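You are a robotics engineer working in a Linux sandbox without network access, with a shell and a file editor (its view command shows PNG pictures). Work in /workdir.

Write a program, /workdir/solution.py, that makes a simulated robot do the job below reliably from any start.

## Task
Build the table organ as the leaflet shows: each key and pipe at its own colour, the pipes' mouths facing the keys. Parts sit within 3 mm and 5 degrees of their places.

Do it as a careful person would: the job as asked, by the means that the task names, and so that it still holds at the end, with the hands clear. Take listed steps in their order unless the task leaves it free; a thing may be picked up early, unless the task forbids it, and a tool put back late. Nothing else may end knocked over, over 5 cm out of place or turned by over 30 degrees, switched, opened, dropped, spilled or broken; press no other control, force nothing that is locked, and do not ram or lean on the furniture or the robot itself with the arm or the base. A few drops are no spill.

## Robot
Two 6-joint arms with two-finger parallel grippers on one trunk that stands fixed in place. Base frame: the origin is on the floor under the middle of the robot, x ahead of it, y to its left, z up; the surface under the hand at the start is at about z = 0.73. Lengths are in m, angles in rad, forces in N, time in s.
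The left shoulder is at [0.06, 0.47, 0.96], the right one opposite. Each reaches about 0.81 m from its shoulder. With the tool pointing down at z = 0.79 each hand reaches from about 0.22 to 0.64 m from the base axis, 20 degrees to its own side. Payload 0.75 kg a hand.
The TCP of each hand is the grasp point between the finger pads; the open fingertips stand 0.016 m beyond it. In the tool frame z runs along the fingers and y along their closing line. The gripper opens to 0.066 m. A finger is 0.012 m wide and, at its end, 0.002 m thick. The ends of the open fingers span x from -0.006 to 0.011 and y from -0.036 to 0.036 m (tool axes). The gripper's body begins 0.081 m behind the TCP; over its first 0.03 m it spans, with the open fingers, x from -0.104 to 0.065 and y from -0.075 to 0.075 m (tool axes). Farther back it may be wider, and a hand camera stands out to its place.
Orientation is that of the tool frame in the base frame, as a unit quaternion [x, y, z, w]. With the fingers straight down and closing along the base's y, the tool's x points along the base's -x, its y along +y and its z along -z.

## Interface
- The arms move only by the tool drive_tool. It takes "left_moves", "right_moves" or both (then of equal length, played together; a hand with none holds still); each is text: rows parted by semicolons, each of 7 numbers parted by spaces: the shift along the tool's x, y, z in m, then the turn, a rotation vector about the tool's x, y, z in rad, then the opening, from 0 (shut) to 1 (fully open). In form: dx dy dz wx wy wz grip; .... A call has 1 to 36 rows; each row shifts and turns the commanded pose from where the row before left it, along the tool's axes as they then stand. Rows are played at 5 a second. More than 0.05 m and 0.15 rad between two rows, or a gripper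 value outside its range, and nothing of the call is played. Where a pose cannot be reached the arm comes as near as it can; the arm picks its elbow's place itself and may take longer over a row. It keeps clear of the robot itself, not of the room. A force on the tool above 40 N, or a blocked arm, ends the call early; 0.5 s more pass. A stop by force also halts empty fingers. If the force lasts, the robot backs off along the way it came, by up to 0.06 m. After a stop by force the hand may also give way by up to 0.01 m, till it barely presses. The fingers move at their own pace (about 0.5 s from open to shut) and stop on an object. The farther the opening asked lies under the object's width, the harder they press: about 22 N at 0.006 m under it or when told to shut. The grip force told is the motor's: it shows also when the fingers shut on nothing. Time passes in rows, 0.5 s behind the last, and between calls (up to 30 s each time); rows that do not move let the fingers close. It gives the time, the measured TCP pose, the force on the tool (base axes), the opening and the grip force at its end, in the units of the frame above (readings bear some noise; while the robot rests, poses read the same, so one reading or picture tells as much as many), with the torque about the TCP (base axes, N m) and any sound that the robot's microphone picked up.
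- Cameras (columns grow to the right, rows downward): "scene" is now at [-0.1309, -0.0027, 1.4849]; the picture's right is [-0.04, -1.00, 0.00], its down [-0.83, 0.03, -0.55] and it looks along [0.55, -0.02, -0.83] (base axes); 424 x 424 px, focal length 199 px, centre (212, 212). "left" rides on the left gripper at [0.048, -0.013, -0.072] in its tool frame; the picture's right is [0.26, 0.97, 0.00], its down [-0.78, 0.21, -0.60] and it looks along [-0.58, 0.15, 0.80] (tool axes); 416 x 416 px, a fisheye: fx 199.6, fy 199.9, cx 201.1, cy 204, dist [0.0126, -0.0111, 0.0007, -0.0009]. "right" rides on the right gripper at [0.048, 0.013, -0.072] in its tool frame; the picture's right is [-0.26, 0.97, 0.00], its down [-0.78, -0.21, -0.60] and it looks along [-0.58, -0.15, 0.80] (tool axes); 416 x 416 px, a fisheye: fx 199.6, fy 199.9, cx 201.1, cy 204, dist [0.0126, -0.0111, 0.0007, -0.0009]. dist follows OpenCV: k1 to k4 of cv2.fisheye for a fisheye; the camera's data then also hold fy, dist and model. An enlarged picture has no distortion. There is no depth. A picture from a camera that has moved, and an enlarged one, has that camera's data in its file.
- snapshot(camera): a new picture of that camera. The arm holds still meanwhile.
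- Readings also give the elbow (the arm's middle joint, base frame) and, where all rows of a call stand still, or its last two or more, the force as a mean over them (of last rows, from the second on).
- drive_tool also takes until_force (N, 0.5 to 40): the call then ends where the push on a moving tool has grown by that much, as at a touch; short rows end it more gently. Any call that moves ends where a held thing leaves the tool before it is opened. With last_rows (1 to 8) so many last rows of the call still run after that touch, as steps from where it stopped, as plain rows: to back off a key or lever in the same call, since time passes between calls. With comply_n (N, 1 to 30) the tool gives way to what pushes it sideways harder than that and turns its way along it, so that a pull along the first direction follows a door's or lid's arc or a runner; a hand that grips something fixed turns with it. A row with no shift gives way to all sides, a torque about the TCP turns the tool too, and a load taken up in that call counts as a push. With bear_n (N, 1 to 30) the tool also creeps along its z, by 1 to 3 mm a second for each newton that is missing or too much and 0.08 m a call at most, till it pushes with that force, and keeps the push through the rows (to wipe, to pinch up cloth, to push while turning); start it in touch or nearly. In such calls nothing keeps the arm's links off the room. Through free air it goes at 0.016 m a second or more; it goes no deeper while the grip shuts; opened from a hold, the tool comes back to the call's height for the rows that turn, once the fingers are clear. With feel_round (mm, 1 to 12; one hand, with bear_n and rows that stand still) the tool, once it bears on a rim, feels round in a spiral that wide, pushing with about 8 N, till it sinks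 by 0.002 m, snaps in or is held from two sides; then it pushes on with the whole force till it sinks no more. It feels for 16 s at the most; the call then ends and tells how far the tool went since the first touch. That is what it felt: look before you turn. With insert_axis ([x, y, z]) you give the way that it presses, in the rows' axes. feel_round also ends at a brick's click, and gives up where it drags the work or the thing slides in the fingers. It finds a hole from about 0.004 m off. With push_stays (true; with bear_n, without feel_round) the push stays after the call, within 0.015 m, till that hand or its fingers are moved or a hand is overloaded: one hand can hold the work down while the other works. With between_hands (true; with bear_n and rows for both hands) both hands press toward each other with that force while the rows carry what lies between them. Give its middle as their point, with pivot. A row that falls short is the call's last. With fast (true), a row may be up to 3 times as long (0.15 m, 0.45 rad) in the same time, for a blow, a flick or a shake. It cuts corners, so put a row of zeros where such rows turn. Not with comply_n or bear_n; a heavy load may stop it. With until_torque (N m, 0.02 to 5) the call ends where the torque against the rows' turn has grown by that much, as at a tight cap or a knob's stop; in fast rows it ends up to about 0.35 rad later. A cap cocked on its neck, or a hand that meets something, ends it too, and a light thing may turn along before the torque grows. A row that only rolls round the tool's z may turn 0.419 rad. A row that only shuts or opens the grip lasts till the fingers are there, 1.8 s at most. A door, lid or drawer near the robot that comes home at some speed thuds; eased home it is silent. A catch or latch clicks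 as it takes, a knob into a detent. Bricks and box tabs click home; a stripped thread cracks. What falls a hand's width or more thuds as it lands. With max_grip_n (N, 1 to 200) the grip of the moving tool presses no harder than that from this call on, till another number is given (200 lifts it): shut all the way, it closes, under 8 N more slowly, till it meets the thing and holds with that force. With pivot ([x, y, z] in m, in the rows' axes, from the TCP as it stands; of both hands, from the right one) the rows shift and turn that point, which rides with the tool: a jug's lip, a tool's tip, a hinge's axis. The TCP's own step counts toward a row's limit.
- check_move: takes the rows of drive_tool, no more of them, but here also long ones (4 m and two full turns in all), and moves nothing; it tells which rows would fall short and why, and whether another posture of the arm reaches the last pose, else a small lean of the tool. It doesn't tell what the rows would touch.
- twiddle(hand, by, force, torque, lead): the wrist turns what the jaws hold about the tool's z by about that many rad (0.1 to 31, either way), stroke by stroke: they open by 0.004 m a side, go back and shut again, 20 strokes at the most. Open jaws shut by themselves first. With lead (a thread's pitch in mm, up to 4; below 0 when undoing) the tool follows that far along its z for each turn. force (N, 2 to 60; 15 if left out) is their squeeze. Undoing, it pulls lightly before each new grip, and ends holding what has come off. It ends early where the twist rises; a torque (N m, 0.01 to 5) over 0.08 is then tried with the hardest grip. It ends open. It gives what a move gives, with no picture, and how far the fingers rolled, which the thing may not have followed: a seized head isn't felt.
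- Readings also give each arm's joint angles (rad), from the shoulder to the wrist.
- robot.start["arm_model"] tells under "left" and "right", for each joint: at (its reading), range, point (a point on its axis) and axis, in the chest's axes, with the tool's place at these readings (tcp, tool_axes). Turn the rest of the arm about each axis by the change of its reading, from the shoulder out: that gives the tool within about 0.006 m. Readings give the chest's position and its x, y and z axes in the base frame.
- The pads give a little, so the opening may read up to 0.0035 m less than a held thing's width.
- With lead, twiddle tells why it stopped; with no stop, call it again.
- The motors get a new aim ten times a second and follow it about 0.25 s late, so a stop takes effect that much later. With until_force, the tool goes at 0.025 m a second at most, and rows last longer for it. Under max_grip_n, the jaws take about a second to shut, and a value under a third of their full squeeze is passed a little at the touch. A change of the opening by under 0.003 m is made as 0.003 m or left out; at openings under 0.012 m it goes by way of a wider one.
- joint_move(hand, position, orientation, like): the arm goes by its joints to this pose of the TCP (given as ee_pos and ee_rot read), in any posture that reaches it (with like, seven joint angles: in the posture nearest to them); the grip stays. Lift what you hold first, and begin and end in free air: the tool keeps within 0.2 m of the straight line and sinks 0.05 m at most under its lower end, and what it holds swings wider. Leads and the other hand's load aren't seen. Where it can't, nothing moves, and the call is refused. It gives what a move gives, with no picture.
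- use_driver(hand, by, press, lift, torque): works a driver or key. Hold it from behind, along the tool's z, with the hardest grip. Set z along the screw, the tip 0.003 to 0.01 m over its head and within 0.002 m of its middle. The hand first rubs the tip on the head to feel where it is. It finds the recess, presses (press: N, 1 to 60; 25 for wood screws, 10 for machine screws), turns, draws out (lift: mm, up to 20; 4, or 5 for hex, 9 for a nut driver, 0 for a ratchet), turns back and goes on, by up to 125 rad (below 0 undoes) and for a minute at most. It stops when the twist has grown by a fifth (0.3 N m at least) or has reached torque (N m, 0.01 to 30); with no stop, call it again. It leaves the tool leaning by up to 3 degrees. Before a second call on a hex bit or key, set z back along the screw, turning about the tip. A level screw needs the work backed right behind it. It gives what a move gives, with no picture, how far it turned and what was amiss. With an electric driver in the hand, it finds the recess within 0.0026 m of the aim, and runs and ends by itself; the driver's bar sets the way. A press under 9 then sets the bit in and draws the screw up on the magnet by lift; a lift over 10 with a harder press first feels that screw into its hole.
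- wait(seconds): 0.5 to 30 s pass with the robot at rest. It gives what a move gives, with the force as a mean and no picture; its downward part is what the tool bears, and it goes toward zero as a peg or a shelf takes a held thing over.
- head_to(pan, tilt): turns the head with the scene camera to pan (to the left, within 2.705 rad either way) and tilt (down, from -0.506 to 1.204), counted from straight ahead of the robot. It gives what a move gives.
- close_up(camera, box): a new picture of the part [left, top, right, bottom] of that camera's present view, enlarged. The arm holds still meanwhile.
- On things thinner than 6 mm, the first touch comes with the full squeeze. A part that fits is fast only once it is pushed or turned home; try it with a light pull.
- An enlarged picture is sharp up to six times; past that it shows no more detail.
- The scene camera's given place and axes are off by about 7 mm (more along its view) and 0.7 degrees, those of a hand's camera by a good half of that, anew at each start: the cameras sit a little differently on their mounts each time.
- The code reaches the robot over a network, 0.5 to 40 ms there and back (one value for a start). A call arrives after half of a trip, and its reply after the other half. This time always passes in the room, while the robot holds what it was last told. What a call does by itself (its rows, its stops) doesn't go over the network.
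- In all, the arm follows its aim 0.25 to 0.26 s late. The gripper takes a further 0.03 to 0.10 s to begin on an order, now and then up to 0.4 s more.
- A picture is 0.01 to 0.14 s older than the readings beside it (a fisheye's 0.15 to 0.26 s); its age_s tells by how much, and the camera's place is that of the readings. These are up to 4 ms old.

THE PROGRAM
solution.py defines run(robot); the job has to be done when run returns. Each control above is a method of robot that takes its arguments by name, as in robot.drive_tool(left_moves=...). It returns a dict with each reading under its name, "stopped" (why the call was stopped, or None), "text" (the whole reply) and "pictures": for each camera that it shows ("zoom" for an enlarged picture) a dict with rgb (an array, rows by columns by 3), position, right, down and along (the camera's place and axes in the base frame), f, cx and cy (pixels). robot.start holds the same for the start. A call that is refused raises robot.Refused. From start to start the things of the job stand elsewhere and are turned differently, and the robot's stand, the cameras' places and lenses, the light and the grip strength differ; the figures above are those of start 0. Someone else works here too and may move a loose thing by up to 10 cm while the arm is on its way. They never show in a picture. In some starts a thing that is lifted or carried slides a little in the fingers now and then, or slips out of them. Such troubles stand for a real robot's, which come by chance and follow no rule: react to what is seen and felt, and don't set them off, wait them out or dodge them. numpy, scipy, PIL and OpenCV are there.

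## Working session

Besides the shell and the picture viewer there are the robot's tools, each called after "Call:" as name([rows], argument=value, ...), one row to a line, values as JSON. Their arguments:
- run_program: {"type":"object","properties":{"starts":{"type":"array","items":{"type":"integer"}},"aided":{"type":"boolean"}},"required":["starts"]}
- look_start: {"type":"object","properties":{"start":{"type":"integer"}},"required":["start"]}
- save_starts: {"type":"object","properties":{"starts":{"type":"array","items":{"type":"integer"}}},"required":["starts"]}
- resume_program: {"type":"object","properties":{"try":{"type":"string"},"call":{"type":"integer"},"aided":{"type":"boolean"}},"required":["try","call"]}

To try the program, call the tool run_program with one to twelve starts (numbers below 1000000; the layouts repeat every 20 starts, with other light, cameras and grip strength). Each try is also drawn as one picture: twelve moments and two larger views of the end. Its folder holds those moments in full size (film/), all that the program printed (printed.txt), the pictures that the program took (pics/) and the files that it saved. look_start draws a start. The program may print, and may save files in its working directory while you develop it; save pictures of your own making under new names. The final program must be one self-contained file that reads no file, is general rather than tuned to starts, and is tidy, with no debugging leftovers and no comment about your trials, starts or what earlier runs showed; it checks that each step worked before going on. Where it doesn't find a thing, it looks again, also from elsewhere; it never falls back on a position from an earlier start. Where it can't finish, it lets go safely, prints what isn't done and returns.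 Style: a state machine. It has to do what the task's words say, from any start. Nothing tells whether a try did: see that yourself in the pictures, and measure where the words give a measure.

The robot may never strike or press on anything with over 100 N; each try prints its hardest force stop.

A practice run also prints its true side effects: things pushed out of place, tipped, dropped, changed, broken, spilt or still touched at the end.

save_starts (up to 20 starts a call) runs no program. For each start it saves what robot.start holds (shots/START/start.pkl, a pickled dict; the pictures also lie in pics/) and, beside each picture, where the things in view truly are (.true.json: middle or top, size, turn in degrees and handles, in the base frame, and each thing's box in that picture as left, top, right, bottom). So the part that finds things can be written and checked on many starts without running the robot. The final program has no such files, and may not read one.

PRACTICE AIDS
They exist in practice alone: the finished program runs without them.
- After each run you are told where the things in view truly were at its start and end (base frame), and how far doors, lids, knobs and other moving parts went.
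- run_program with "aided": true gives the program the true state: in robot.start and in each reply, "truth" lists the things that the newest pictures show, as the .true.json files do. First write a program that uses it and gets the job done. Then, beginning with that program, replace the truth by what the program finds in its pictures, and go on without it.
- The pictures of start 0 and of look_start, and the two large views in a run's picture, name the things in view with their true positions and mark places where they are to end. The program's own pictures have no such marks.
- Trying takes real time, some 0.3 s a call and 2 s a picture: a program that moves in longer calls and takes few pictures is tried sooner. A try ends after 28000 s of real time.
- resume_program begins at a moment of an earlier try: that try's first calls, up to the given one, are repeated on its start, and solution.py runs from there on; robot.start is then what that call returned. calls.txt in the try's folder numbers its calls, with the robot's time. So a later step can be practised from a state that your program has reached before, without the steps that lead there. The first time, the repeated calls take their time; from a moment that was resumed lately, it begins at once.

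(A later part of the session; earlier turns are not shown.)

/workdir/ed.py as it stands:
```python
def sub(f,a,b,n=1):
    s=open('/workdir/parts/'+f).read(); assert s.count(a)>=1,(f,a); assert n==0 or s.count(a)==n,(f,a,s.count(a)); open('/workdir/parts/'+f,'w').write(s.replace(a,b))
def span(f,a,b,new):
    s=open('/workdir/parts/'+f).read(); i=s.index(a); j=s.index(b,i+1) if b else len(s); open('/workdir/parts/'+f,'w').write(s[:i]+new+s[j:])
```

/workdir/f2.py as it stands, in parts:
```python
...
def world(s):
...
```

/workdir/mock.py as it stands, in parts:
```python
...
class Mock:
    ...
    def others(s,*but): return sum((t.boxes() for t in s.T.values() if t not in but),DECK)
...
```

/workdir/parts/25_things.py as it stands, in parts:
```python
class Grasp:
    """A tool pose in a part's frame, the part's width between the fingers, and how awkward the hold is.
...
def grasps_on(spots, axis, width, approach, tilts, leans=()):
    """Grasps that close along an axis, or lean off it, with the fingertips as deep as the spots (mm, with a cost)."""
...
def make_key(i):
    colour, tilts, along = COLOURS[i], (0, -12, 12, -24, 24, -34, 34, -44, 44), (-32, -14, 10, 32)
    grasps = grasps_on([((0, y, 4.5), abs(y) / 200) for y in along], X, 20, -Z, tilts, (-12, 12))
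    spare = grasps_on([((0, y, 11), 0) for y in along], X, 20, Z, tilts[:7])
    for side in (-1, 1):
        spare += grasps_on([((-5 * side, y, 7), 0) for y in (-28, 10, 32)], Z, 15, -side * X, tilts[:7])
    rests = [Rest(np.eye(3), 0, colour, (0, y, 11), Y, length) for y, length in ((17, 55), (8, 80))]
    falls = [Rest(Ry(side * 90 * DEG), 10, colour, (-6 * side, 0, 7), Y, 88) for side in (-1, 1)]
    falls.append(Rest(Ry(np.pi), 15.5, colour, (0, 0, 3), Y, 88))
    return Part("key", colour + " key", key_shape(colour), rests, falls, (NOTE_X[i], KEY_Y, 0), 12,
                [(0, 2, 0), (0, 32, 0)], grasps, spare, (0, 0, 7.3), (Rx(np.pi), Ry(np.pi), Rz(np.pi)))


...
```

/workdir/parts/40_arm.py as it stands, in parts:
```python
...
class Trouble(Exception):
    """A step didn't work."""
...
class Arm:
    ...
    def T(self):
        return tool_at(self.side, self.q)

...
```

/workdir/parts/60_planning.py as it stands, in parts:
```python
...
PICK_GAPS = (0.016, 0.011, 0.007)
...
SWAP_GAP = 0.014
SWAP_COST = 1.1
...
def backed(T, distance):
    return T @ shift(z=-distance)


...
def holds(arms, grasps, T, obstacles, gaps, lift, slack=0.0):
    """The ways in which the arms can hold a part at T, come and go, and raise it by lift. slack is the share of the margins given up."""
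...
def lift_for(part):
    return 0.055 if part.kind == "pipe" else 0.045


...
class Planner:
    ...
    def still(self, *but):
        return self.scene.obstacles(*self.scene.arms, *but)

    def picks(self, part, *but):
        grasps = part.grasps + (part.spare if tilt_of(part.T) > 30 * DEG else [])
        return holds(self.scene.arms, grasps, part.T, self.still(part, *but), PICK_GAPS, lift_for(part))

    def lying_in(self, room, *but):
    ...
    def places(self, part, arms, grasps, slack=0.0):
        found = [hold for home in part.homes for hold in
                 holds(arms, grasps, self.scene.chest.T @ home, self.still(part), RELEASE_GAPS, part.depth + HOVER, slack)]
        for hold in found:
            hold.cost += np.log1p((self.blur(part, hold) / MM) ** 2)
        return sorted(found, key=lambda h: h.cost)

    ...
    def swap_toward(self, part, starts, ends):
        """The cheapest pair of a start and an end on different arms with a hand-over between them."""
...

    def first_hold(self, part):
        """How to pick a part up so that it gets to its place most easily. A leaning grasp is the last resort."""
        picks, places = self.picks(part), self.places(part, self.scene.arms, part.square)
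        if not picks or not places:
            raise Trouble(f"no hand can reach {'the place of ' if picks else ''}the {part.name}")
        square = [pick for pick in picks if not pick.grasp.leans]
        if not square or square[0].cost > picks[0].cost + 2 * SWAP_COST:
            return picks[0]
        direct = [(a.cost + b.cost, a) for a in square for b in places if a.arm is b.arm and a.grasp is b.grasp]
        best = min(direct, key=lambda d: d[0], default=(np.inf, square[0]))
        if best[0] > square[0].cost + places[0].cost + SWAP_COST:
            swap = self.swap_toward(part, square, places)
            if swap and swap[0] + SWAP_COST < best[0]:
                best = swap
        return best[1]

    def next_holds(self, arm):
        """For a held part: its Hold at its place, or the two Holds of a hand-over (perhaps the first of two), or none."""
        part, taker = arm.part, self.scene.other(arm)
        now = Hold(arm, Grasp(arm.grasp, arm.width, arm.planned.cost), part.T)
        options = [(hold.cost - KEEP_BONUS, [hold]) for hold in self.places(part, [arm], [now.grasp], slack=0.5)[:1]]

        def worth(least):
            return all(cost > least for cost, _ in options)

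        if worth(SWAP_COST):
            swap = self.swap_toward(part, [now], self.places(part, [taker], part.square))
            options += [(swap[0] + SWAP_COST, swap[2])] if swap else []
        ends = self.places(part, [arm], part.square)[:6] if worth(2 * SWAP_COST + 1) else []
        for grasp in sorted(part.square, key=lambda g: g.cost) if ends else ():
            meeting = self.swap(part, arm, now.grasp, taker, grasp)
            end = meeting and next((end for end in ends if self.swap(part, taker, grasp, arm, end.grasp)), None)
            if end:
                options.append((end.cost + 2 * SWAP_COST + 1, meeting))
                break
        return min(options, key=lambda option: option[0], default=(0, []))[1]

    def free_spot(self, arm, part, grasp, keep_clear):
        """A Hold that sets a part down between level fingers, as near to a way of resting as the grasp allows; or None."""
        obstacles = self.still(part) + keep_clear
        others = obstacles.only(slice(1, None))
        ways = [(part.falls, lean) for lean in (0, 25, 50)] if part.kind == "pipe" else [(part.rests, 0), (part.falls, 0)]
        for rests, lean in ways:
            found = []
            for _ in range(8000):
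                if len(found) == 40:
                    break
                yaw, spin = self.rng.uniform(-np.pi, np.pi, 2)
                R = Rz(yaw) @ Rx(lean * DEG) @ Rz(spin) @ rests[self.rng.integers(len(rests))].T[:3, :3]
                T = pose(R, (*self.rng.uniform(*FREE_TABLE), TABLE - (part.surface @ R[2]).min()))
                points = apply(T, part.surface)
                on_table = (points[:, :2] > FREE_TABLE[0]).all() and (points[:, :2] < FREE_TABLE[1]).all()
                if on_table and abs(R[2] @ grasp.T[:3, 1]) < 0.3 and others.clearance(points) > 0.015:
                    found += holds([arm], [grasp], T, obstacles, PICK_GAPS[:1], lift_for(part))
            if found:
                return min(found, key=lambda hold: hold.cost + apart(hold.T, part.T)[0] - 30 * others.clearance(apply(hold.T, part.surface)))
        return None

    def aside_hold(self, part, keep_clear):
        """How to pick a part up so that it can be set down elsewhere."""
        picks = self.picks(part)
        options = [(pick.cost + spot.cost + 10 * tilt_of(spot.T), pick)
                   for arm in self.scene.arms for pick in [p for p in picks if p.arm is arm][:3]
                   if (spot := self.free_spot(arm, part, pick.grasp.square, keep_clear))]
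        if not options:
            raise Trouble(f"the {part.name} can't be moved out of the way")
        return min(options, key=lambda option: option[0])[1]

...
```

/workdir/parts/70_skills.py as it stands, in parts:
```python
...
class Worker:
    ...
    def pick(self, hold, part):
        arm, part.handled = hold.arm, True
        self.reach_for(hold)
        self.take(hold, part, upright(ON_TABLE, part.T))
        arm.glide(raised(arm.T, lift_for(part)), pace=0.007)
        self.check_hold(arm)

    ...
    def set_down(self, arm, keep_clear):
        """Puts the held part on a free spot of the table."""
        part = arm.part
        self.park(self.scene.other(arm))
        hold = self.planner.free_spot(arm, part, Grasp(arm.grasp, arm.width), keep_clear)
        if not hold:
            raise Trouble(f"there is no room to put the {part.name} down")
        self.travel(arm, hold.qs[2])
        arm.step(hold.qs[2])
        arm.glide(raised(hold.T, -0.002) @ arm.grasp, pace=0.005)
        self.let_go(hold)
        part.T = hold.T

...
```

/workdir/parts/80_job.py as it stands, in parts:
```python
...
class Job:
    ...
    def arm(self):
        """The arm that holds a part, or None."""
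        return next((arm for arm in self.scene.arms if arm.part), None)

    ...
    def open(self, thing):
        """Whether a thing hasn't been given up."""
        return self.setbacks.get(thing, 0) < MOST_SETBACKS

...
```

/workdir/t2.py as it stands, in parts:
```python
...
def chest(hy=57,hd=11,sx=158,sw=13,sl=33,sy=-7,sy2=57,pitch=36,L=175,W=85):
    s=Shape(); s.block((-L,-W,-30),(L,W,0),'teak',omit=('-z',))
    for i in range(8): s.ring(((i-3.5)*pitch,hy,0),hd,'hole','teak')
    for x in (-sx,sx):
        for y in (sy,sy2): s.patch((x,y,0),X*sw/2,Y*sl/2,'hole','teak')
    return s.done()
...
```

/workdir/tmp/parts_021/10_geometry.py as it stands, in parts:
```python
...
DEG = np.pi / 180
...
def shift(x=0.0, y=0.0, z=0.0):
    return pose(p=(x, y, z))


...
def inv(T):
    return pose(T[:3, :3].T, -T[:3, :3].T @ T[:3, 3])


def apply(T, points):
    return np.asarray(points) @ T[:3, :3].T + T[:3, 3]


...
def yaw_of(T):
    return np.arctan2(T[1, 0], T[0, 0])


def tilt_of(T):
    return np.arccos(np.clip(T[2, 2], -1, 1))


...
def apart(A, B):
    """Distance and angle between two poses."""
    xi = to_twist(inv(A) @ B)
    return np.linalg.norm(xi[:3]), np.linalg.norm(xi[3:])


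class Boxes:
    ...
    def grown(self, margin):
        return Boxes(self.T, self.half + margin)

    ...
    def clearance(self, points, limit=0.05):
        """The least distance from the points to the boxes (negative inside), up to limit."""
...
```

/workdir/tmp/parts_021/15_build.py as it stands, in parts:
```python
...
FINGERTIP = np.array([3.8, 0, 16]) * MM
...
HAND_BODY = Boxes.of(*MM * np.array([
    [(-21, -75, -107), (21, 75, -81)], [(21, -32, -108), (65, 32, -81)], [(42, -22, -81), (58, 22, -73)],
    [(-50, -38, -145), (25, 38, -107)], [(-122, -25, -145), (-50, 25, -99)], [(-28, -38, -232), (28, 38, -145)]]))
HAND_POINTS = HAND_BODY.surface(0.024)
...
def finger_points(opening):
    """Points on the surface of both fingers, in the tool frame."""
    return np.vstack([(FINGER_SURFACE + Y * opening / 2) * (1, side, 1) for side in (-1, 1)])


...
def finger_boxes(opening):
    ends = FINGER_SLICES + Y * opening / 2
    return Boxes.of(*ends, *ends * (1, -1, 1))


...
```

```bash
cd /workdir && for d in runs/01[5-9]* runs/02*; do [ -f $d/full.txt ] && awk -v d=$d '/^\[[0-9]+ [0-9]+s\]/{name=$3" "$4} /next.*\|/{print d, name}' $d/full.txt; done | sort | uniq -c; cat parts/30_vision.py
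```

```text
      1 runs/017_start5 pink pipe:
      1 runs/017_start5 purple pipe:
      1 runs/017_start5 teal pipe:
      1 runs/017_start5 yellow pipe:
      1 runs/018_start0 pink key:
      1 runs/018_start0 purple key:
      1 runs/018_start0 red pipe:
      1 runs/018_start0 yellow pipe:
      1 runs/019_start1 blue pipe:
      1 runs/019_start1 green pipe:
      2 runs/019_start1 key rail:
      1 runs/019_start1 orange key:
      1 runs/019_start1 pink pipe:
      1 runs/019_start1 purple pipe:
      1 runs/019_start1 teal pipe:
      1 runs/019_start1 yellow pipe:
      2 runs/019_start9 blue pipe:
      2 runs/019_start9 green pipe:
      1 runs/019_start9 orange pipe:
      1 runs/019_start9 red pipe:
      2 runs/019_start9 teal pipe:
      1 runs/019_start9 yellow pipe:
      1 runs/021_start29 pink pipe:
      1 runs/021_start29 purple pipe:
      3 runs/021_start30 red key:
      2 runs/021_start38 blue pipe:
      1 runs/021_start38 green pipe:
      1 runs/021_start38 orange pipe:
      1 runs/021_start38 pipe rack:
      1 runs/021_start38 red pipe:
      1 runs/021_start38 yellow pipe:
# ---------------------------------------------------------------- seeing

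def tone(rgb):
    """Two log colour ratios and the log brightness of white-balanced colours."""
    r, g, b = np.moveaxis(np.log(np.asarray(rgb, np.float32) + 0.03), -1, 0)
    return np.stack([r - g, b - (r + g) / 2, (r + g + b) / 3], -1)


PAINT_TONE = tone(np.array([p[0] for p in PAINTS.values()]) / 100)
PAINT_RANGE = np.array([p[1] for p in PAINTS.values()], np.float32)


def likeness(tones, paint, palest=0.6, gloom=0.0):
    """How well tones agree with a paint (0 to 1). Shade, more of it in gloom, and some paleness are forgiven."""
    u, v, light = np.moveaxis(tones, -1, 0)
    u0, v0, light0 = np.moveaxis(PAINT_TONE[paint], -1, 0)
    du, dv, shade, glare = np.moveaxis(PAINT_RANGE[paint], -1, 0)
    strength = np.clip((u * u0 + v * v0) / (u0 * u0 + v0 * v0 + 1e-6), palest, 1)
    bright = np.maximum(light - light0, 0) / glare + np.maximum(light0 - gloom - light, 0) / shade
    return np.exp(-0.5 * (((u - strength * u0) / du) ** 2 + ((v - strength * v0) / dv) ** 2 + bright ** 2))


def paint_table():
    """For each colour, in steps of 1/32 of white, the paint that it is most like, or -1."""
    tones = tone(np.moveaxis(np.indices((40, 40, 40)), 0, -1) / 32 + 1 / 64)
    scores = np.array([likeness(tones, p, palest=0.85) for p in range(PAINT["hole"])])
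    return np.where(scores.max(0) > 0.15, scores.argmax(0), -1).astype(np.int8)


PAINT_TABLE = paint_table()
BOX_EDGES = np.array([np.roll((a, b, c), k) for k in range(3) for a in (-1, 1) for b in (-1, 1) for c in np.linspace(-1, 1, 9)])


def white_of(rgb):
    """The colour of the lit table and walls in a picture."""
    p = np.asarray(rgb)[::3, ::3].reshape(-1, 3).astype(float)
    top = p.max(1)
    p = p[(top - p.min(1) < 0.25 * top) & (top > 0.5 * np.percentile(top, 95))]
    lo, hi = np.percentile(p.sum(1), [55, 90])
    return np.median(p[(p.sum(1) >= lo) & (p.sum(1) <= hi)], 0)


class View:
    """A white-balanced picture with its lens, and the camera's pose T with its spread cov."""

    def __init__(self, picture, white):
        self.picture = picture
        self.image = cv2.GaussianBlur((np.asarray(picture["rgb"]) / white).astype(np.float32), (0, 0), 0.6)
        self.tones = tone(self.image)
        self.labels = PAINT_TABLE[tuple(np.moveaxis(np.minimum(self.image * 32, 39).astype(int), -1, 0))]
        self.focal = np.array([picture["f"], picture.get("fy", picture["f"])], float)
        self.centre = np.array([picture["cx"], picture["cy"]], float) - PIXEL_ORIGIN
        self.dist = picture.get("dist")
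        axes = np.array([picture["right"], picture["down"], picture["along"]]).T
        self.T = self.read = pose(Rotation.from_matrix(axes).as_matrix(), picture["position"])
        self.cov = spread(8, 0.7)

    def project(self, c):
        if self.dist is None:
            return self.centre + self.focal * c[..., :2] / np.maximum(c[..., 2:], 1e-4)
        r = np.hypot(c[..., 0], c[..., 1]) + 1e-12
        t = np.minimum(np.arctan2(r, c[..., 2]), 1.7)
        t2, k = t * t, self.dist
        scale = t * (1 + t2 * (k[0] + t2 * (k[1] + t2 * (k[2] + t2 * k[3])))) / r
        return self.centre + self.focal * c[..., :2] * scale[..., None]

    def on_level(self, uv, z):
        """Where the rays of pixels meet the level z."""
        ray = (np.asarray(uv) - self.centre) / self.focal
        if self.dist is not None:
            angle = np.minimum(np.linalg.norm(ray, axis=-1, keepdims=True) + 1e-9, 1.4)
            ray = ray * np.tan(angle) / angle
        ray = ray @ self.T[:3, :2].T + self.T[:3, 2]
        return self.T[:3, 3] + ray * (z - self.T[2, 3]) / np.minimum(ray[..., 2:], -0.02)

    def behind(self, boxes):
        """The pixels that boxes (in the base frame) take up."""
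        mask = np.zeros(self.labels.shape, np.uint8)
        for T, half in zip(inv(self.T) @ boxes.T, boxes.half):
            points = apply(T, BOX_EDGES * half)
            points = points[points[:, 2] > 0.15 * np.linalg.norm(points, axis=1)]
            if len(points):
                cv2.fillConvexPoly(mask, cv2.convexHull(self.project(points).round().astype(np.int32)), 1)
        return mask > 0

    def blobs(self, paint, ignore, gap):
        """The pixels of each patch of a paint. Patches that are nearer to each other than gap count as one."""
        mask = cv2.morphologyEx(((self.labels == PAINT[paint]) & ~ignore).astype(np.uint8), cv2.MORPH_OPEN, np.ones((3, 3)))
        _, index, stats, _ = cv2.connectedComponentsWithStats(cv2.dilate(mask, np.ones((gap, gap))))
        index *= mask
        patches = [np.argwhere(index[y:y + h, x:x + w] == k)[:, ::-1] + (x, y) for k, (x, y, w, h, _) in enumerate(stats) if k]
        return [pixels for pixels in patches if len(pixels) >= 12]

    def shows(self, paint, point, radius):
        """Whether there is some of a paint within a radius of a point in the base frame."""
        c = apply(inv(self.T), point)
        (u, v), r = self.project(c).astype(int), int(self.focal[0] * radius / np.linalg.norm(c)) + 1
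        return c[2] > 0 and (self.labels[max(v - r, 0):max(v + r, 0), max(u - r, 0):max(u + r, 0)] == PAINT[paint]).sum() >= 10

    def covers(self, uv, border=4):
        h, w = self.image.shape[:2]
        ok = (uv[..., 0] > border) & (uv[..., 0] < w - border) & (uv[..., 1] > border) & (uv[..., 1] < h - border)
        if self.dist is not None:
            ray = (uv - self.centre) / self.focal
            angle = np.linalg.norm(ray, axis=-1)
            ahead_of_hand = 0.8 * np.cos(angle) - 0.6 * ray[..., 1] * np.sinc(angle / np.pi)
            ok &= (angle < FISHEYE_RIM) & (ahead_of_hand > 0.075)
        return ok

    def sample(self, layer, uv):
        """Interpolated values of a layer at pixels uv (rows by columns by 2)."""
        return cv2.remap(layer, np.ascontiguousarray(uv, np.float32), None, cv2.INTER_LINEAR,
                         borderMode=cv2.BORDER_REPLICATE)


class Outline:
    """The edge points of a shape that a camera sees when the shape is at T in its frame.

    The points of one edge err alike, so those of a long edge weigh less.
    """

    def __init__(self, view, shape, T, cover, spacing=3.0):
        eye = inv(T)[:3, 3] - shape.points
        eye /= np.linalg.norm(eye, axis=1, keepdims=True)
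        facing = np.einsum("nsk,nk->ns", shape.normals, eye)
        c = apply(T, shape.points)
        uv = view.project(c)
        along = view.project(c + 1e-4 * shape.tangents @ T[:3, :3].T) - uv
        pixels = np.linalg.norm(along, axis=1) / 1e-4 * EDGE_STEP
        every = np.maximum(1, np.round(spacing / np.maximum(pixels, 1e-3)))
        keep = (facing.max(1) > 0.15) & view.covers(uv) & (shape.ranks % every == 0) & (c[:, 2] > 0.01)
        keep = np.flatnonzero(keep & ~(shape.smooth & (facing.min(1) > 0.08)))
        outside = shape.points[keep] + 0.4 * MM * (shape.normals[keep].sum(1) + eye[keep])
        keep = keep[~(shape.boxes.moved(T) + cover).hide(apply(T, outside))]
        main = (facing[keep, 1] > facing[keep, 0]).astype(int)
        self.index = keep
        edge = np.cumsum(shape.ranks == 0)[keep]
        self.weight = 1 / (1 + np.bincount(edge)[edge] * spacing / EDGE_RUN) / EDGE_NOISE ** 2
        self.points, self.uv = shape.points[keep], uv[keep]
        self.gloom = np.interp(np.linalg.norm(c[keep], axis=1), *HAND_SHADOW)
        self.inner = shape.paints[keep, main]
        self.outer = np.where(facing[keep, 1 - main] > 0.08, shape.paints[keep, 1 - main], -1)
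        self.grazing = np.abs(facing[keep, 1 - main] - 0.07) < 0.06
        normal = along[keep, ::-1] * [1, -1]
        normal /= np.linalg.norm(normal, axis=1, keepdims=True) + 1e-12
        into = view.project(c[keep] + 1e-4 * shape.inward[keep, main] @ T[:3, :3].T) - self.uv
        self.normal = normal * -np.sign((normal * into).sum(1))[:, None]

    def agreement(self, inner, outer):
        """How much the tones on the two sides (points along the last axis but one) look like the edge."""
        known = self.outer >= 0
        step = inner - outer
        size = (step ** 2).sum(-1)
        expected = PAINT_TONE[self.inner] - PAINT_TONE[self.outer]
        right_way = ~known | (self.inner == self.outer) | ((step * expected).sum(-1) > 0)
        beyond = np.where(known, likeness(outer, self.outer, gloom=self.gloom), 1 - 0.7 * likeness(outer, self.inner))
        return np.sqrt(likeness(inner, self.inner, gloom=self.gloom) * beyond) * right_way * size / (size + 0.02)


class Fit:
    """A shape's pose in a camera's frame, with the information and support that the picture gives."""

    def __init__(self, T, info, prior, stiffness, found, seen):
        self.T, self.info, self.cov, self.found = T, info, np.linalg.inv(info + stiffness), found
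        away = to_twist(inv(prior) @ T)
        self.share, self.surprise = found / max(seen, 1), away @ stiffness @ away
        self.score = found * self.share


def rough_score(view, shape, T, cover):
    """How much of a shape's outline at T has the right paint just inside it and another outside."""
    line = Outline(view, shape, T, cover, spacing=4.0)
    if len(line.points) < 8:
        return 0.0
    limit = np.array(view.labels.shape[::-1]) - 1
    inner, outer = (view.labels[tuple(np.clip(line.uv + s * line.normal, 0, limit).round().astype(int).T[::-1])] for s in (-3, 5))
    return np.mean((inner == line.inner) * np.where((outer != line.inner) | (line.outer == line.inner), 1.0, 0.4))


def search(view, shape, T, cov, cover, rng):
    """The pose within the spread cov around T whose edges agree best with the picture's colours."""
    root = np.linalg.cholesky(cov + 1e-14 * np.eye(6))
    best, scale = np.zeros((1, 6)), 1.25
    for count, reach in ((1500, 4.0), (500, 3.0), (400, 2.5), (300, 2.0), (200, 2.0)):
        line = Outline(view, shape, T @ from_twist(root @ best[0]), cover, spacing=6.0)
        if len(line.points) < 8:
            break
        trials = best[rng.integers(len(best), size=count)] + scale * rng.standard_normal((count, 6))
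        trials[:len(best)] = best
        xi = trials @ root.T
        turns = T[:3, :3] @ Rotation.from_rotvec(xi[:, 3:]).as_matrix()
        uv = view.project(line.points @ turns.transpose(0, 2, 1) + apply(T, xi[:, :3])[:, None])
        inner, outer = (view.sample(view.tones, uv + s * reach * line.normal) for s in (-1, 1))
        useful = line.inner != line.outer
        score = (line.agreement(inner, outer) * view.covers(uv, 0)) @ useful / max(useful.sum(), 1)
        best = trials[np.argsort(0.002 * (trials ** 2).sum(1) - score)[:12]]
        scale *= 0.42
    return T @ from_twist(root @ best[0])


def edge_offsets(view, line, reach):
    """For each outline point: how far along its normal the picture's edge is, and how sure that is."""
    steps = np.arange(-np.ceil(reach) - 2.5, np.ceil(reach) + 2.51, 0.5)
    uv = line.uv + steps[:, None, None] * line.normal
    side = line.normal[:, ::-1] * [1, -1]
    profile = sum(view.sample(view.image, uv + s * side) for s in (-1, 0, 1)) / 3
    tones = tone(profile)
    slope = np.linalg.norm(profile[6:-2] - profile[2:-6], axis=-1)
    before, here, after = slope[:-2], slope[1:-1], slope[2:]
    peak = (here >= before) & (here > after) & (here > 0.02)
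    offset = steps[5:-5, None] + 0.25 * (before - after) / np.minimum(before - 2 * here + after, -1e-9)
    quality = line.agreement(tones[1:-9], tones[9:-1]) * peak
    pick = (quality * np.exp(-np.minimum(offset / reach, 9) ** 2)).argmax(0)
    n = np.arange(len(pick))
    shaded = (likeness(tones[len(steps) // 2 - 4], BLACK) > 0.4) & (line.inner != BLACK)
    return offset[pick, n], quality[pick, n], shaded


def edge_jacobian(view, line, T):
    """How far each outline point moves along its normal for a small twist of the shape."""
    c = apply(T, line.points)
    uv = view.project(c)
    pull = np.stack([((view.project(c + 1e-6 * a) - uv) * line.normal).sum(1) for a in T[:3, :3].T], 1) / 1e-6
    return np.hstack([pull, np.cross(line.points, pull)])


def refine(view, shape, T, prior, cov, cover, reaches=(4.0, 2.5, 1.5, 1.2)):
    """Draws a shape's outline onto the picture's edges, held to the pose prior by the spread cov."""
    stiffness = np.linalg.inv(cov + 1e-14 * np.eye(6))
    fit = Fit(T, np.zeros((6, 6)), prior, stiffness, 0, 0)
    for reach in reaches:
        line = Outline(view, shape, T, cover)
        if len(line.points) < 8:
            break
        offset, quality, shaded = edge_offsets(view, line, reach)
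        J = edge_jacobian(view, line, T)
        weight = np.clip(2 * quality - 0.2, 0, 1) * np.where(line.grazing, 0.2, 1) * line.weight
        offset = np.where(weight > 0, offset, 0)
        away, xi = to_twist(inv(prior) @ T), np.zeros(6)
        for width in np.geomspace(reach, max(0.3 * reach, 0.45), 5):
            w = weight / (1 + ((offset - J @ xi) / width) ** 2) ** 2
            info = J.T @ (J * w[:, None])
            xi = np.linalg.solve(info + stiffness, J.T @ (w * offset) - stiffness @ away)
        T = T @ from_twist(xi)
        counts = (line.inner != line.outer) & ~shaded
        agree = (quality > 0.2) & (np.abs(offset - J @ xi) < 1.0)
        fit = Fit(T, info, prior, stiffness, int((agree & counts).sum()), int(counts.sum()))
    return fit


def locate(view, shape, T, cov, cover, tries=2):
    """Finds a shape that is expected at T (camera frame) within the spread cov."""
    fits = [refine(view, shape, T, T, cov, cover)]
    rng = np.random.default_rng(0)
    for _ in range(tries):
        if max(f.share for f in fits) > 0.88:
            break
        fits.append(refine(view, shape, search(view, shape, T, cov, cover, rng), T, cov, cover))
    return max(fits, key=lambda f: f.score * np.exp(-f.surprise / 80))
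```

```bash
cd /workdir && head -30 tmp/mock_4_0.txt | cut -c1-200; cat > f8.py <<'E'
exec(open('f2.py').read().split("if __name__")[0])
w=world(int(sys.argv[1])); sc=w.scene; p=sc.parts[int(sys.argv[2])]; pl=w.planner
for q in sc.parts[:int(sys.argv[2])]: q.T=sc.chest.T@q.homes[0]; q.seat=q.homes[0]
print(sc.chest.T[:2,3],yaw_of(sc.chest.T)/DEG,p.T[:2,3],yaw_of(p.T)/DEG)
A=[h for h in pl.picks(p) if not h.grasp.leans]; B=pl.places(p,sc.arms,p.square)
d=lambda h:'%s%d/%d%s:%.1f'%(h.arm.side[0],apply(h.grasp.T,FINGERTIP)[1]*1e3,round(np.arctan2(h.grasp.T[1,2],-h.grasp.T[2,2])/DEG),'+-'[int(h.grasp.T[0,1]<0)],h.cost)
print('picks',' '.join(map(d,A))); print('places',' '.join(map(d,B)))
E
for a in "4 0" "19 0" "2 0"; do python f8.py $a; done; head -20 tmp/mock_9_0.txt | cut -c1-200
```

```text
[63] red key: right tip[ 0. 10.  6.] z[ 0.   0.2 -1. ] q[ 0.3  0.9  1.2  0.1  0.9 -0.2] gap16 cost0.06
  next 
Setback: the red key can't be taken to its place as it is held.
   ## 88 aside
[94] red key: right tip[  0. -14.   6.] z[ 0.   0.2 -1. ] q[ 0.4  1.   0.9 -0.2  1.2 -1.7] gap16 cost0.16
  next 
Setback: the red key can't be taken to its place as it is held.
   ## 119 aside
[125] red key: right tip[  0. -14.   6.] z[ 0.   0.2 -1. ] q[ 0.2  0.9  1.2 -0.1  0.9  0.6] gap16 cost0.07
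  next 
Setback: the red key can't be taken to its place as it is held.
   ## 148 aside
[153] red key: right tip[  0. -32.   5.] z[ 0.  0. -1.] q[ 0.2  1.   1.1  0.   1.1 -0.3] gap16 cost0.10
  next 
Setback: the red key can't be taken to its place as it is held.
   ## 178 aside
[184] red key: right tip[ 0. 10.  6.] z[ 0.   0.2 -1. ] q[ 0.3  1.   1.1 -0.2  1.  -1.8] gap16 cost0.06
  next 
Setback: the red key can't be taken to its place as it is held.
   ## 209 aside
[215] red key: right tip[  0. -14.   5.] z[ 0.  0. -1.] q[0.2 1.  1.  0.  1.1 2.2] gap16 cost0.07
  next 
Setback: the red key can't be taken to its place as it is held.
   ## 241 aside
[248] red key: right tip[  0. -32.   5.] z[ 0.  0. -1.] q[0.2 1.  1.1 0.  1.1 2.6] gap16 cost0.10
  next 
Setback: the red key can't be taken to its place as it is held.
   ## 274 aside
[280] red key: right tip[  0. -14.   5.] z[ 0.  0. -1.] q[ 0.2  1.   1.   0.   1.2 -0.8] gap16 cost0.09
  next 
[ 0.491 -0.014] -87.0 [ 0.601 -0.303] -62.0
picks r10/12-:0.1 r-14/12-:0.1 r-14/0-:0.1 r-32/0-:0.1 r-32/12-:0.1 r32/12-:0.1 r10/24-:0.1 r32/24-:0.2 r10/24+:0.3 r-14/24-:0.3 r10/0-:0.4 r-14/24+:0.4 r32/24+:0.4 r-32/24-:0.5 r-32/24+:0.6 r-32/-12-:1.1 r32/34-:1.1 r32/34+:1.3
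places l10/12+:0.1 l10/24+:0.2 l10/24-:0.2 l-13/12+:0.2 l-14/24+:0.2 l-14/-12-:0.2 l10/34+:0.2 l32/24+:0.3 l10/34-:0.3 l-32/12+:0.3 l-14/0+:0.3 l-14/24-:0.3 l-13/34+:0.3 l10/0-:0.3 l32/12+:0.3 l-32/24+:0.3 l-14/12-:0.3 l-14/-12+:0.3 l10/0+:0.3 l10/12-:0.3 l32/0+:0.3 l32/0-:0.3 l32/34+:0.3 l-32/0+:0.3 l-32/34+:0.3 l-14/34-:0.4 l-32/0-:0.4 l10/44+:0.4 l32/12-:0.4 l-13/44+:0.4 l-32/-12+:0.4 l-32/24-:0.4 l-32/12-:0.4 l10/44-:0.4 l32/44+:0.4 l10/-12+:0.4 l-14/44-:0.5 l10/-12-:0.5 l-32/34-:0.5 l32/24-:0.6 l-32/44+:0.6 l-32/44-:0.7 l32/34-:0.7 l-32/-12-:0.7 l-14/0-:1.0 l32/44-:1.1 l32/-12+:2.0
[0.484 0.017] -88.0 [ 0.601 -0.286] -5.0
picks r-13/12+:0.1 r-14/12-:0.1 r10/12+:0.1 r10/12-:0.1 r-14/0+:0.1 r10/24-:0.1 r-14/24-:0.1 r-32/12-:0.1 r10/24+:0.1 r-32/12+:0.1 r-14/24+:0.1 r-32/0+:0.1 r-32/0-:0.1 r-14/0-:0.1 r-32/24-:0.2 r-32/24+:0.2 r10/34-:0.2 r-14/34-:0.2 r32/12+:0.2 r32/24-:0.2 r32/24+:0.2 r32/12-:0.2 r-32/34-:0.2 r10/0+:0.2 r32/34-:0.2 r10/34+:0.3 r10/44-:0.3 r10/0-:0.3 r-13/34+:0.3 r-14/44-:0.3 r32/34+:0.3 r-32/-12+:0.3 r-32/34+:0.3 r-32/44-:0.4 r32/44-:0.4 r-32/-12-:0.4 r32/0+:0.6 r-14/-12+:0.6
places l10/12+:0.1 l10/24+:0.2 l10/24-:0.2 l-13/12+:0.2 l-14/24+:0.2 l-14/-12-:0.2 l10/34+:0.2 l10/-12-:0.2 l32/24+:0.3 l10/34-:0.3 l-32/12+:0.3 l-14/0+:0.3 l-14/24-:0.3 l10/-12+:0.3 l-13/34+:0.3 l10/0-:0.3 l32/12+:0.3 l-32/24+:0.3 l-14/12-:0.3 l-32/-24-:0.3 l-14/-12+:0.3 l10/0+:0.3 l10/12-:0.3 l32/0+:0.3 l32/0-:0.3 l32/34+:0.3 l-32/0+:0.3 l-32/34+:0.3 l-14/34-:0.4 l-32/0-:0.4 l10/44+:0.4 l32/12-:0.4 l-13/44+:0.4 l-32/-12+:0.4 l-32/24-:0.4 l-32/12-:0.4 l32/-12-:0.4 l10/44-:0.4 l32/44+:0.4 l-32/-24+:0.4 l32/-12+:0.5 l-14/44-:0.5 l-32/34-:0.5 l32/24-:0.6 l-32/44+:0.6 l-32/44-:0.7 l-14/-24-:0.7 l32/34-:0.7 l-32/-12-:0.7 l-14/0-:1.0 l32/44-:1.1
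[0.482 0.022] -92.0 [ 0.532 -0.27 ] -80.0
picks r10/0-:0.0 r-14/0-:0.1 r10/12-:0.1 r-14/12-:0.1 r-14/-12-:0.1 r-32/0-:0.1 r32/0-:0.1 r-32/12-:0.1 r32/12-:0.1 r-32/-12-:0.1 r10/-12-:0.3 r-32/12+:0.3 r-13/12+:0.3 r10/12+:0.4 r32/24-:0.4 r32/24+:0.5 r10/24-:0.5 r10/24+:0.6 r-14/24-:0.8 r-14/24+:0.9 r-32/44-:1.0 r-32/-24-:1.0 r-32/24-:1.1 r-14/44-:1.1 r-32/24+:1.2
places l10/12+:0.1 l10/24+:0.2 l10/24-:0.2 l-13/12+:0.2 l-14/24+:0.2 l-14/-12-:0.2 l10/34+:0.2 l10/-12-:0.2 l32/24+:0.3 l10/34-:0.3 l-32/12+:0.3 l-14/0+:0.3 l-14/24-:0.3 l10/-12+:0.3 l-13/34+:0.3 l10/0-:0.3 l32/12+:0.3 l-32/24+:0.3 l-14/12-:0.3 l-14/-12+:0.3 l10/0+:0.3 l10/12-:0.3 l32/0+:0.3 l32/0-:0.3 l32/34+:0.3 l-32/0+:0.3 l-32/34+:0.3 l-14/34-:0.4 l-32/0-:0.4 l10/44+:0.4 l32/12-:0.4 l-13/44+:0.4 l-32/-12+:0.4 l-32/-24-:0.4 l-32/24-:0.4 l-32/12-:0.4 l10/44-:0.4 l32/44+:0.4 l-14/44-:0.5 l32/-12+:0.5 l-32/34-:0.5 l32/-12-:0.5 l32/24-:0.6 l-32/44+:0.6 l-32/-24+:0.7 l-32/44-:0.7 l32/34-:0.7 l-32/-12-:0.7 l-14/0-:1.0 l32/44-:1.1 l-14/-24-:1.1
   ## 62 pull [-188.  -15.]
   ## 92 aside
   ## 96 pull [-188.  -15.]
   ## 125 aside
   ## 129 pull [-188.  -15.]
[155] red key: right tip[ 0. 10.  7.] z[ 0.   0.4 -0.9] q[ 0.   0.8  1.4  0.3  0.5 -0.5] gap16 cost0.11
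  next right tip[ 0. 10.  7.] z[ 0.   0.4 -0.9] q[ 0.8  0.4  2.   0.6  0.5 -1.3] gap14 cost0.19
[193] orange key: right tip[ 0. 10.  6.] z[ 0.   0.2 -1. ] q[-0.1  0.5  2.1 -0.1  0.8 -0.2] gap16 cost0.06
  next right tip[-0. 10.  6.] z[-0.   0.2 -1. ] q[0.8 0.5 1.8 0.2 0.7 2.2] gap9 cost0.38
[233] yellow key: right tip[ 0. 10.  6.] z[ 0.   0.2 -1. ] q[-0.3  1.1  0.8 -0.2  1.3  1.6] gap16 cost0.49
  next right tip[-0. 10.  5.] z[-0.   0.2 -1. ] q[ 0.8  0.5  1.7  0.2  0.8 -1. ] gap9 cost0.43
[274] green key: right tip[ 0. 10.  5.] z[ 0.  0. -1.] q[ 0.2  0.4  2.2  0.   0.5 -0. ] gap16 cost0.07
  next right tip[ 0. 10.  5.] z[ 0. -0. -1.] q[ 0.8  0.7  1.3 -0.   1.1 -0.8] gap9 cost0.38
[322] teal key: right tip[ 0. 10.  5.] z[ 0.  0. -1.] q[-0.3  0.4  2.2  0.   0.5  0.3] gap16 cost0.05
  next right tip[ 0. 10.  4.] z[ 0.  0. -1.] q[0.7 0.8 1.2 0.  1.2 2.3] gap9 cost0.39
[364] blue key: right tip[ 0. 10.  6.] z[ 0.   0.2 -1. ] q[-0.3  0.7  1.6  0.3  0.8  1.7] gap16 cost0.06
  next right tip[-0. 10.  5.] z[ 0.   0.2 -1. ] q[0.6 0.8 1.2 0.2 1.1 2.1] gap9 cost0.36
[406] purple key: right tip[  0. -32.   5.] z[ 0.  0. -1.] q[0.1 0.4 2.1 0.  0.6 0.1] gap16 cost0.10
  next right tip[ -0. -32.   4.] z[-0.  0. -1.] q[ 0.6  0.9  0.9  0.   1.3 -1. ] gap9 cost0.56
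[448] pink key: right tip[ 0. 10.  6.] z[ 0.  -0.2 -1. ] q[ 0.4  0.9  1.2 -0.1  0.9  0.4] gap16 cost0.06
```

```bash
cd /workdir && cat > f9.py <<'E'
exec(open('lib.py').read())
def G(y,t,s): return grasps_on([((0,y,4.5),0)],X,20,-Z,(t,))[s]
def room(a,b):
    rel=inv(a.T)@b.T; closed=HAND_BODY.grown(.012)+finger_boxes(a.width+SWAP_GAP); pts=np.vstack([finger_points(b.width+SWAP_GAP),HAND_POINTS])
    return min(closed.clearance(apply(T,pts),.03) for T in (rel,backed(rel,.03),shift(z=.03)@rel))
print('sign test',[(np.round(G(0,44,s).T[:3,2],1),np.round(G(0,44,s).T[:3,0],1)) for s in (0,1)])
for sa in (0,1):
  for sb in (0,1):
    print('giver',sa,'taker',sb,'taker at -32, tilts 24 34 44 54 64 74')
    for y in (32,10):
      for t in (-24,-12,0,12,24):
        print('  ',y,t,[int(room(G(y,t,sa),G(-32,u,sb))*1e3) for u in (24,34,44,54,64,74)])
E
python f9.py
```

```text
sign test [(array([ 0. ,  0.7, -0.7]), array([-0. ,  0.7,  0.7])), (array([ 0. ,  0.7, -0.7]), array([-0. , -0.7, -0.7]))]
giver 0 taker 0 taker at -32, tilts 24 34 44 54 64 74
   32 -24 [-10, 7, 27, 30, 30, 30]
   32 -12 [-26, -17, -6, 12, 30, 30]
   32 0 [-32, -34, -26, -15, -1, 12]
   32 12 [-32, -34, -33, -31, -26, -13]
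   32 24 [-31, -27, -34, -28, -34, -29]
   10 -24 [-25, -6, 12, 30, 30, 30]
   10 -12 [-26, -26, -13, 1, 21, 30]
   10 0 [-32, -29, -29, -25, -11, 8]
   10 12 [-31, -34, -33, -33, -30, -16]
   10 24 [-32, -33, -32, -33, -32, -34]
giver 0 taker 1 taker at -32, tilts 24 34 44 54 64 74
   32 -24 [-27, -28, -19, 7, 30, 30]
   32 -12 [-31, -28, -28, -20, 6, 30]
   32 0 [-35, -31, -28, -28, -25, 2]
   32 12 [-37, -37, -34, -29, -28, -22]
   32 24 [-39, -34, -32, -37, -30, -28]
   10 -24 [-28, -28, -28, -12, 12, 30]
   10 -12 [-34, -28, -28, -28, -14, 10]
   10 0 [-32, -33, -29, -28, -28, -19]
   10 12 [-39, -37, -36, -33, -28, -28]
   10 24 [-39, -33, -34, -37, -33, -33]
giver 1 taker 0 taker at -32, tilts 24 34 44 54 64 74
   32 -24 [16, 30, 30, 30, 30, 30]
   32 -12 [-2, 16, 30, 30, 30, 30]
   32 0 [-20, -5, 13, 30, 30, 30]
   32 12 [-24, -25, -11, 8, 21, 30]
   32 24 [-31, -19, -24, -20, 0, 12]
   10 -24 [-3, 14, 30, 30, 30, 30]
   10 -12 [-21, -5, 11, 28, 30, 30]
   10 0 [-25, -22, -8, 8, 25, 30]
   10 12 [-26, -22, -22, -13, 3, 18]
   10 24 [-30, -31, -21, -20, -18, -2]
giver 1 taker 1 taker at -32, tilts 24 34 44 54 64 74
   32 -24 [-13, 16, 30, 30, 30, 30]
   32 -12 [-25, -7, 14, 30, 30, 30]
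   32 0 [-30, -12, -2, 12, 30, 30]
   32 12 [-39, -38, -19, 3, 16, 30]
   32 24 [-31, -29, -38, -30, -1, 8]
   10 -24 [-17, -3, 25, 30, 30, 30]
   10 -12 [-20, -19, -3, 22, 30, 30]
   10 0 [-39, -27, -8, 2, 17, 30]
   10 12 [-34, -34, -29, -13, -2, 15]
   10 24 [-32, -38, -39, -38, -21, -1]
```

```bash
cd /workdir && cat > tmp/e1.py <<'E'
exec(open('ed.py').read())
sub('25_things.py','''    spare = grasps_on([((0, y, 11), 0) for y in along], X, 20, Z, tilts[:7])
''','''    for end in (-1, 1):
        grasps += grasps_on([((0, 32 * end, 4.5), 0.2)], X, 20, -Z, (-54 * end, -64 * end))
    spare = grasps_on([((0, y, 11), 0) for y in along], X, 20, Z, tilts[:7])
''')
sub('60_planning.py','''    def picks(self, part, *but):
        grasps = part.grasps + (part.spare if tilt_of(part.T) > 30 * DEG else [])
        return holds(self.scene.arms, grasps, part.T, self.still(part, *but), PICK_GAPS, lift_for(part))
''','''    def picks(self, part, *but, T=None):
        T = part.T if T is None else T
        grasps = part.grasps + (part.spare if tilt_of(T) > 30 * DEG else [])
        return holds(self.scene.arms, grasps, T, self.still(part, *but), PICK_GAPS, lift_for(part))
''')
span('60_planning.py','    def first_hold(self, part):','    def next_holds','''    def best_start(self, part, picks, places):
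        """The square pick from which a part gets to one of the places most easily, with a hand-over or without; or None."""
        square = [pick for pick in picks if not pick.grasp.leans]
        direct = [(a.cost + b.cost, a) for a in square for b in places if a.arm is b.arm and a.grasp is b.grasp]
        best = min(direct, key=lambda d: d[0], default=(np.inf, None))
        if square and places and best[0] > square[0].cost + places[0].cost + SWAP_COST:
            swap = self.swap_toward(part, square, places)
            if swap and swap[0] + SWAP_COST < best[0]:
                best = swap
        return best[1]

    def first_hold(self, part):
        """How to pick a part up. A leaning grasp is the last resort."""
        picks, places = self.picks(part), self.places(part, self.scene.arms, part.square)
        if not picks or not places:
            raise Trouble(f"no hand can reach {'the place of ' if picks else ''}the {part.name}")
        easiest = next((pick for pick in picks if not pick.grasp.leans), None)
        if not easiest or easiest.cost > picks[0].cost + 2 * SWAP_COST:
            return picks[0]
        return self.best_start(part, picks, places) or easiest

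''')
sub('60_planning.py','''    def free_spot(self, arm, part, grasp, keep_clear):
        """A Hold that sets a part down between level fingers, as near to a way of resting as the grasp allows; or None."""''','''    def free_spots(self, arm, part, grasp, keep_clear):
        """Holds that set a part down between level fingers, as near to a way of resting as the grasp allows."""''')
sub('60_planning.py','''                return min(found, key=lambda hold: hold.cost + apart(hold.T, part.T)[0] - 30 * others.clearance(apply(hold.T, part.surface)))
        return None
''','''                return sorted(found, key=lambda h: h.cost + apart(h.T, part.T)[0] - 30 * others.clearance(apply(h.T, part.surface)))
        return []

    def resting_place(self, arm, keep_clear):
        """A Hold that sets the held part down, if possible so that it can be taken to its place from there."""
        part = arm.part
        spots = self.free_spots(arm, part, Grasp(arm.grasp, arm.width), keep_clear)
        if not spots:
            raise Trouble(f"there is no room to put the {part.name} down")
        places = self.places(part, self.scene.arms, part.square)
        hopeful = (spot for spot in spots[:20] if places and self.best_start(part, self.picks(part, T=spot.T), places))
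        return next(hopeful, spots[0])
''')
sub('60_planning.py','''                   if (spot := self.free_spot(arm, part, pick.grasp.square, keep_clear))]''','''                   for spot in self.free_spots(arm, part, pick.grasp.square, keep_clear)[:1]]''')
sub('70_skills.py','''        hold = self.planner.free_spot(arm, part, Grasp(arm.grasp, arm.width), keep_clear)
        if not hold:
            raise Trouble(f"there is no room to put the {part.name} down")
''','''        hold = self.planner.resting_place(arm, keep_clear)
''')
E
python tmp/e1.py && grep -n "free_spot" parts/*.py *.py | cut -c1-120; (OMP_NUM_THREADS=1 python mock.py 4 19 5 > tmp/m1.txt 2>&1 &  OMP_NUM_THREADS=1 python mock.py 9 6 7 > tmp/m2.txt 2>&1; wait); cat tmp/m1.txt tmp/m2.txt | cut -c1-300
```

```text
parts/60_planning.py:215:    def free_spots(self, arm, part, grasp, keep_clear):
parts/60_planning.py:239:        spots = self.free_spots(arm, part, Grasp(arm.grasp, arm.width), keep_clear)
parts/60_planning.py:251:                   for spot in self.free_spots(arm, part, pick.grasp.square, keep_clear)[:1]]
f4.py:8:        p=bl[0]; h=pl.aside_hold(p,lane); sp=pl.free_spot(h.arm,p,h.grasp.square,lane); print('  aside',p.name,h
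solution.py:1525:    def free_spot(self, arm, part, grasp, keep_clear):
solution.py:1550:                   if (spot := self.free_spot(arm, part, pick.grasp.square, keep_clear))]
solution.py:1867:        hold = self.planner.free_spot(arm, part, Grasp(arm.grasp, arm.width), keep_clear)
4:0 OK calls 1117 47s swaps 7 aside 0 [] {} 
19:0 OK calls 1126 63s swaps 8 aside 1 [] {"the red key can't be taken to its place as it is he": 1} 
5:0 OK calls 1033 51s swaps 5 aside 0 [] {} 
9:0 OK calls 1146 98s swaps 4 aside 4 ['pull [-188.  -15.]', 'pull [-188.  -15.]', 'pull [-188.  -15.]'] {"the pink key can't be taken to its place as it is h": 1, "the pink pipe can't be taken to its place as it is ": 1} 
6:0 OK calls 1091 56s swaps 8 aside 0 [] {} 
7:0 OK calls 1039 50s swaps 6 aside 0 [] {} 
```

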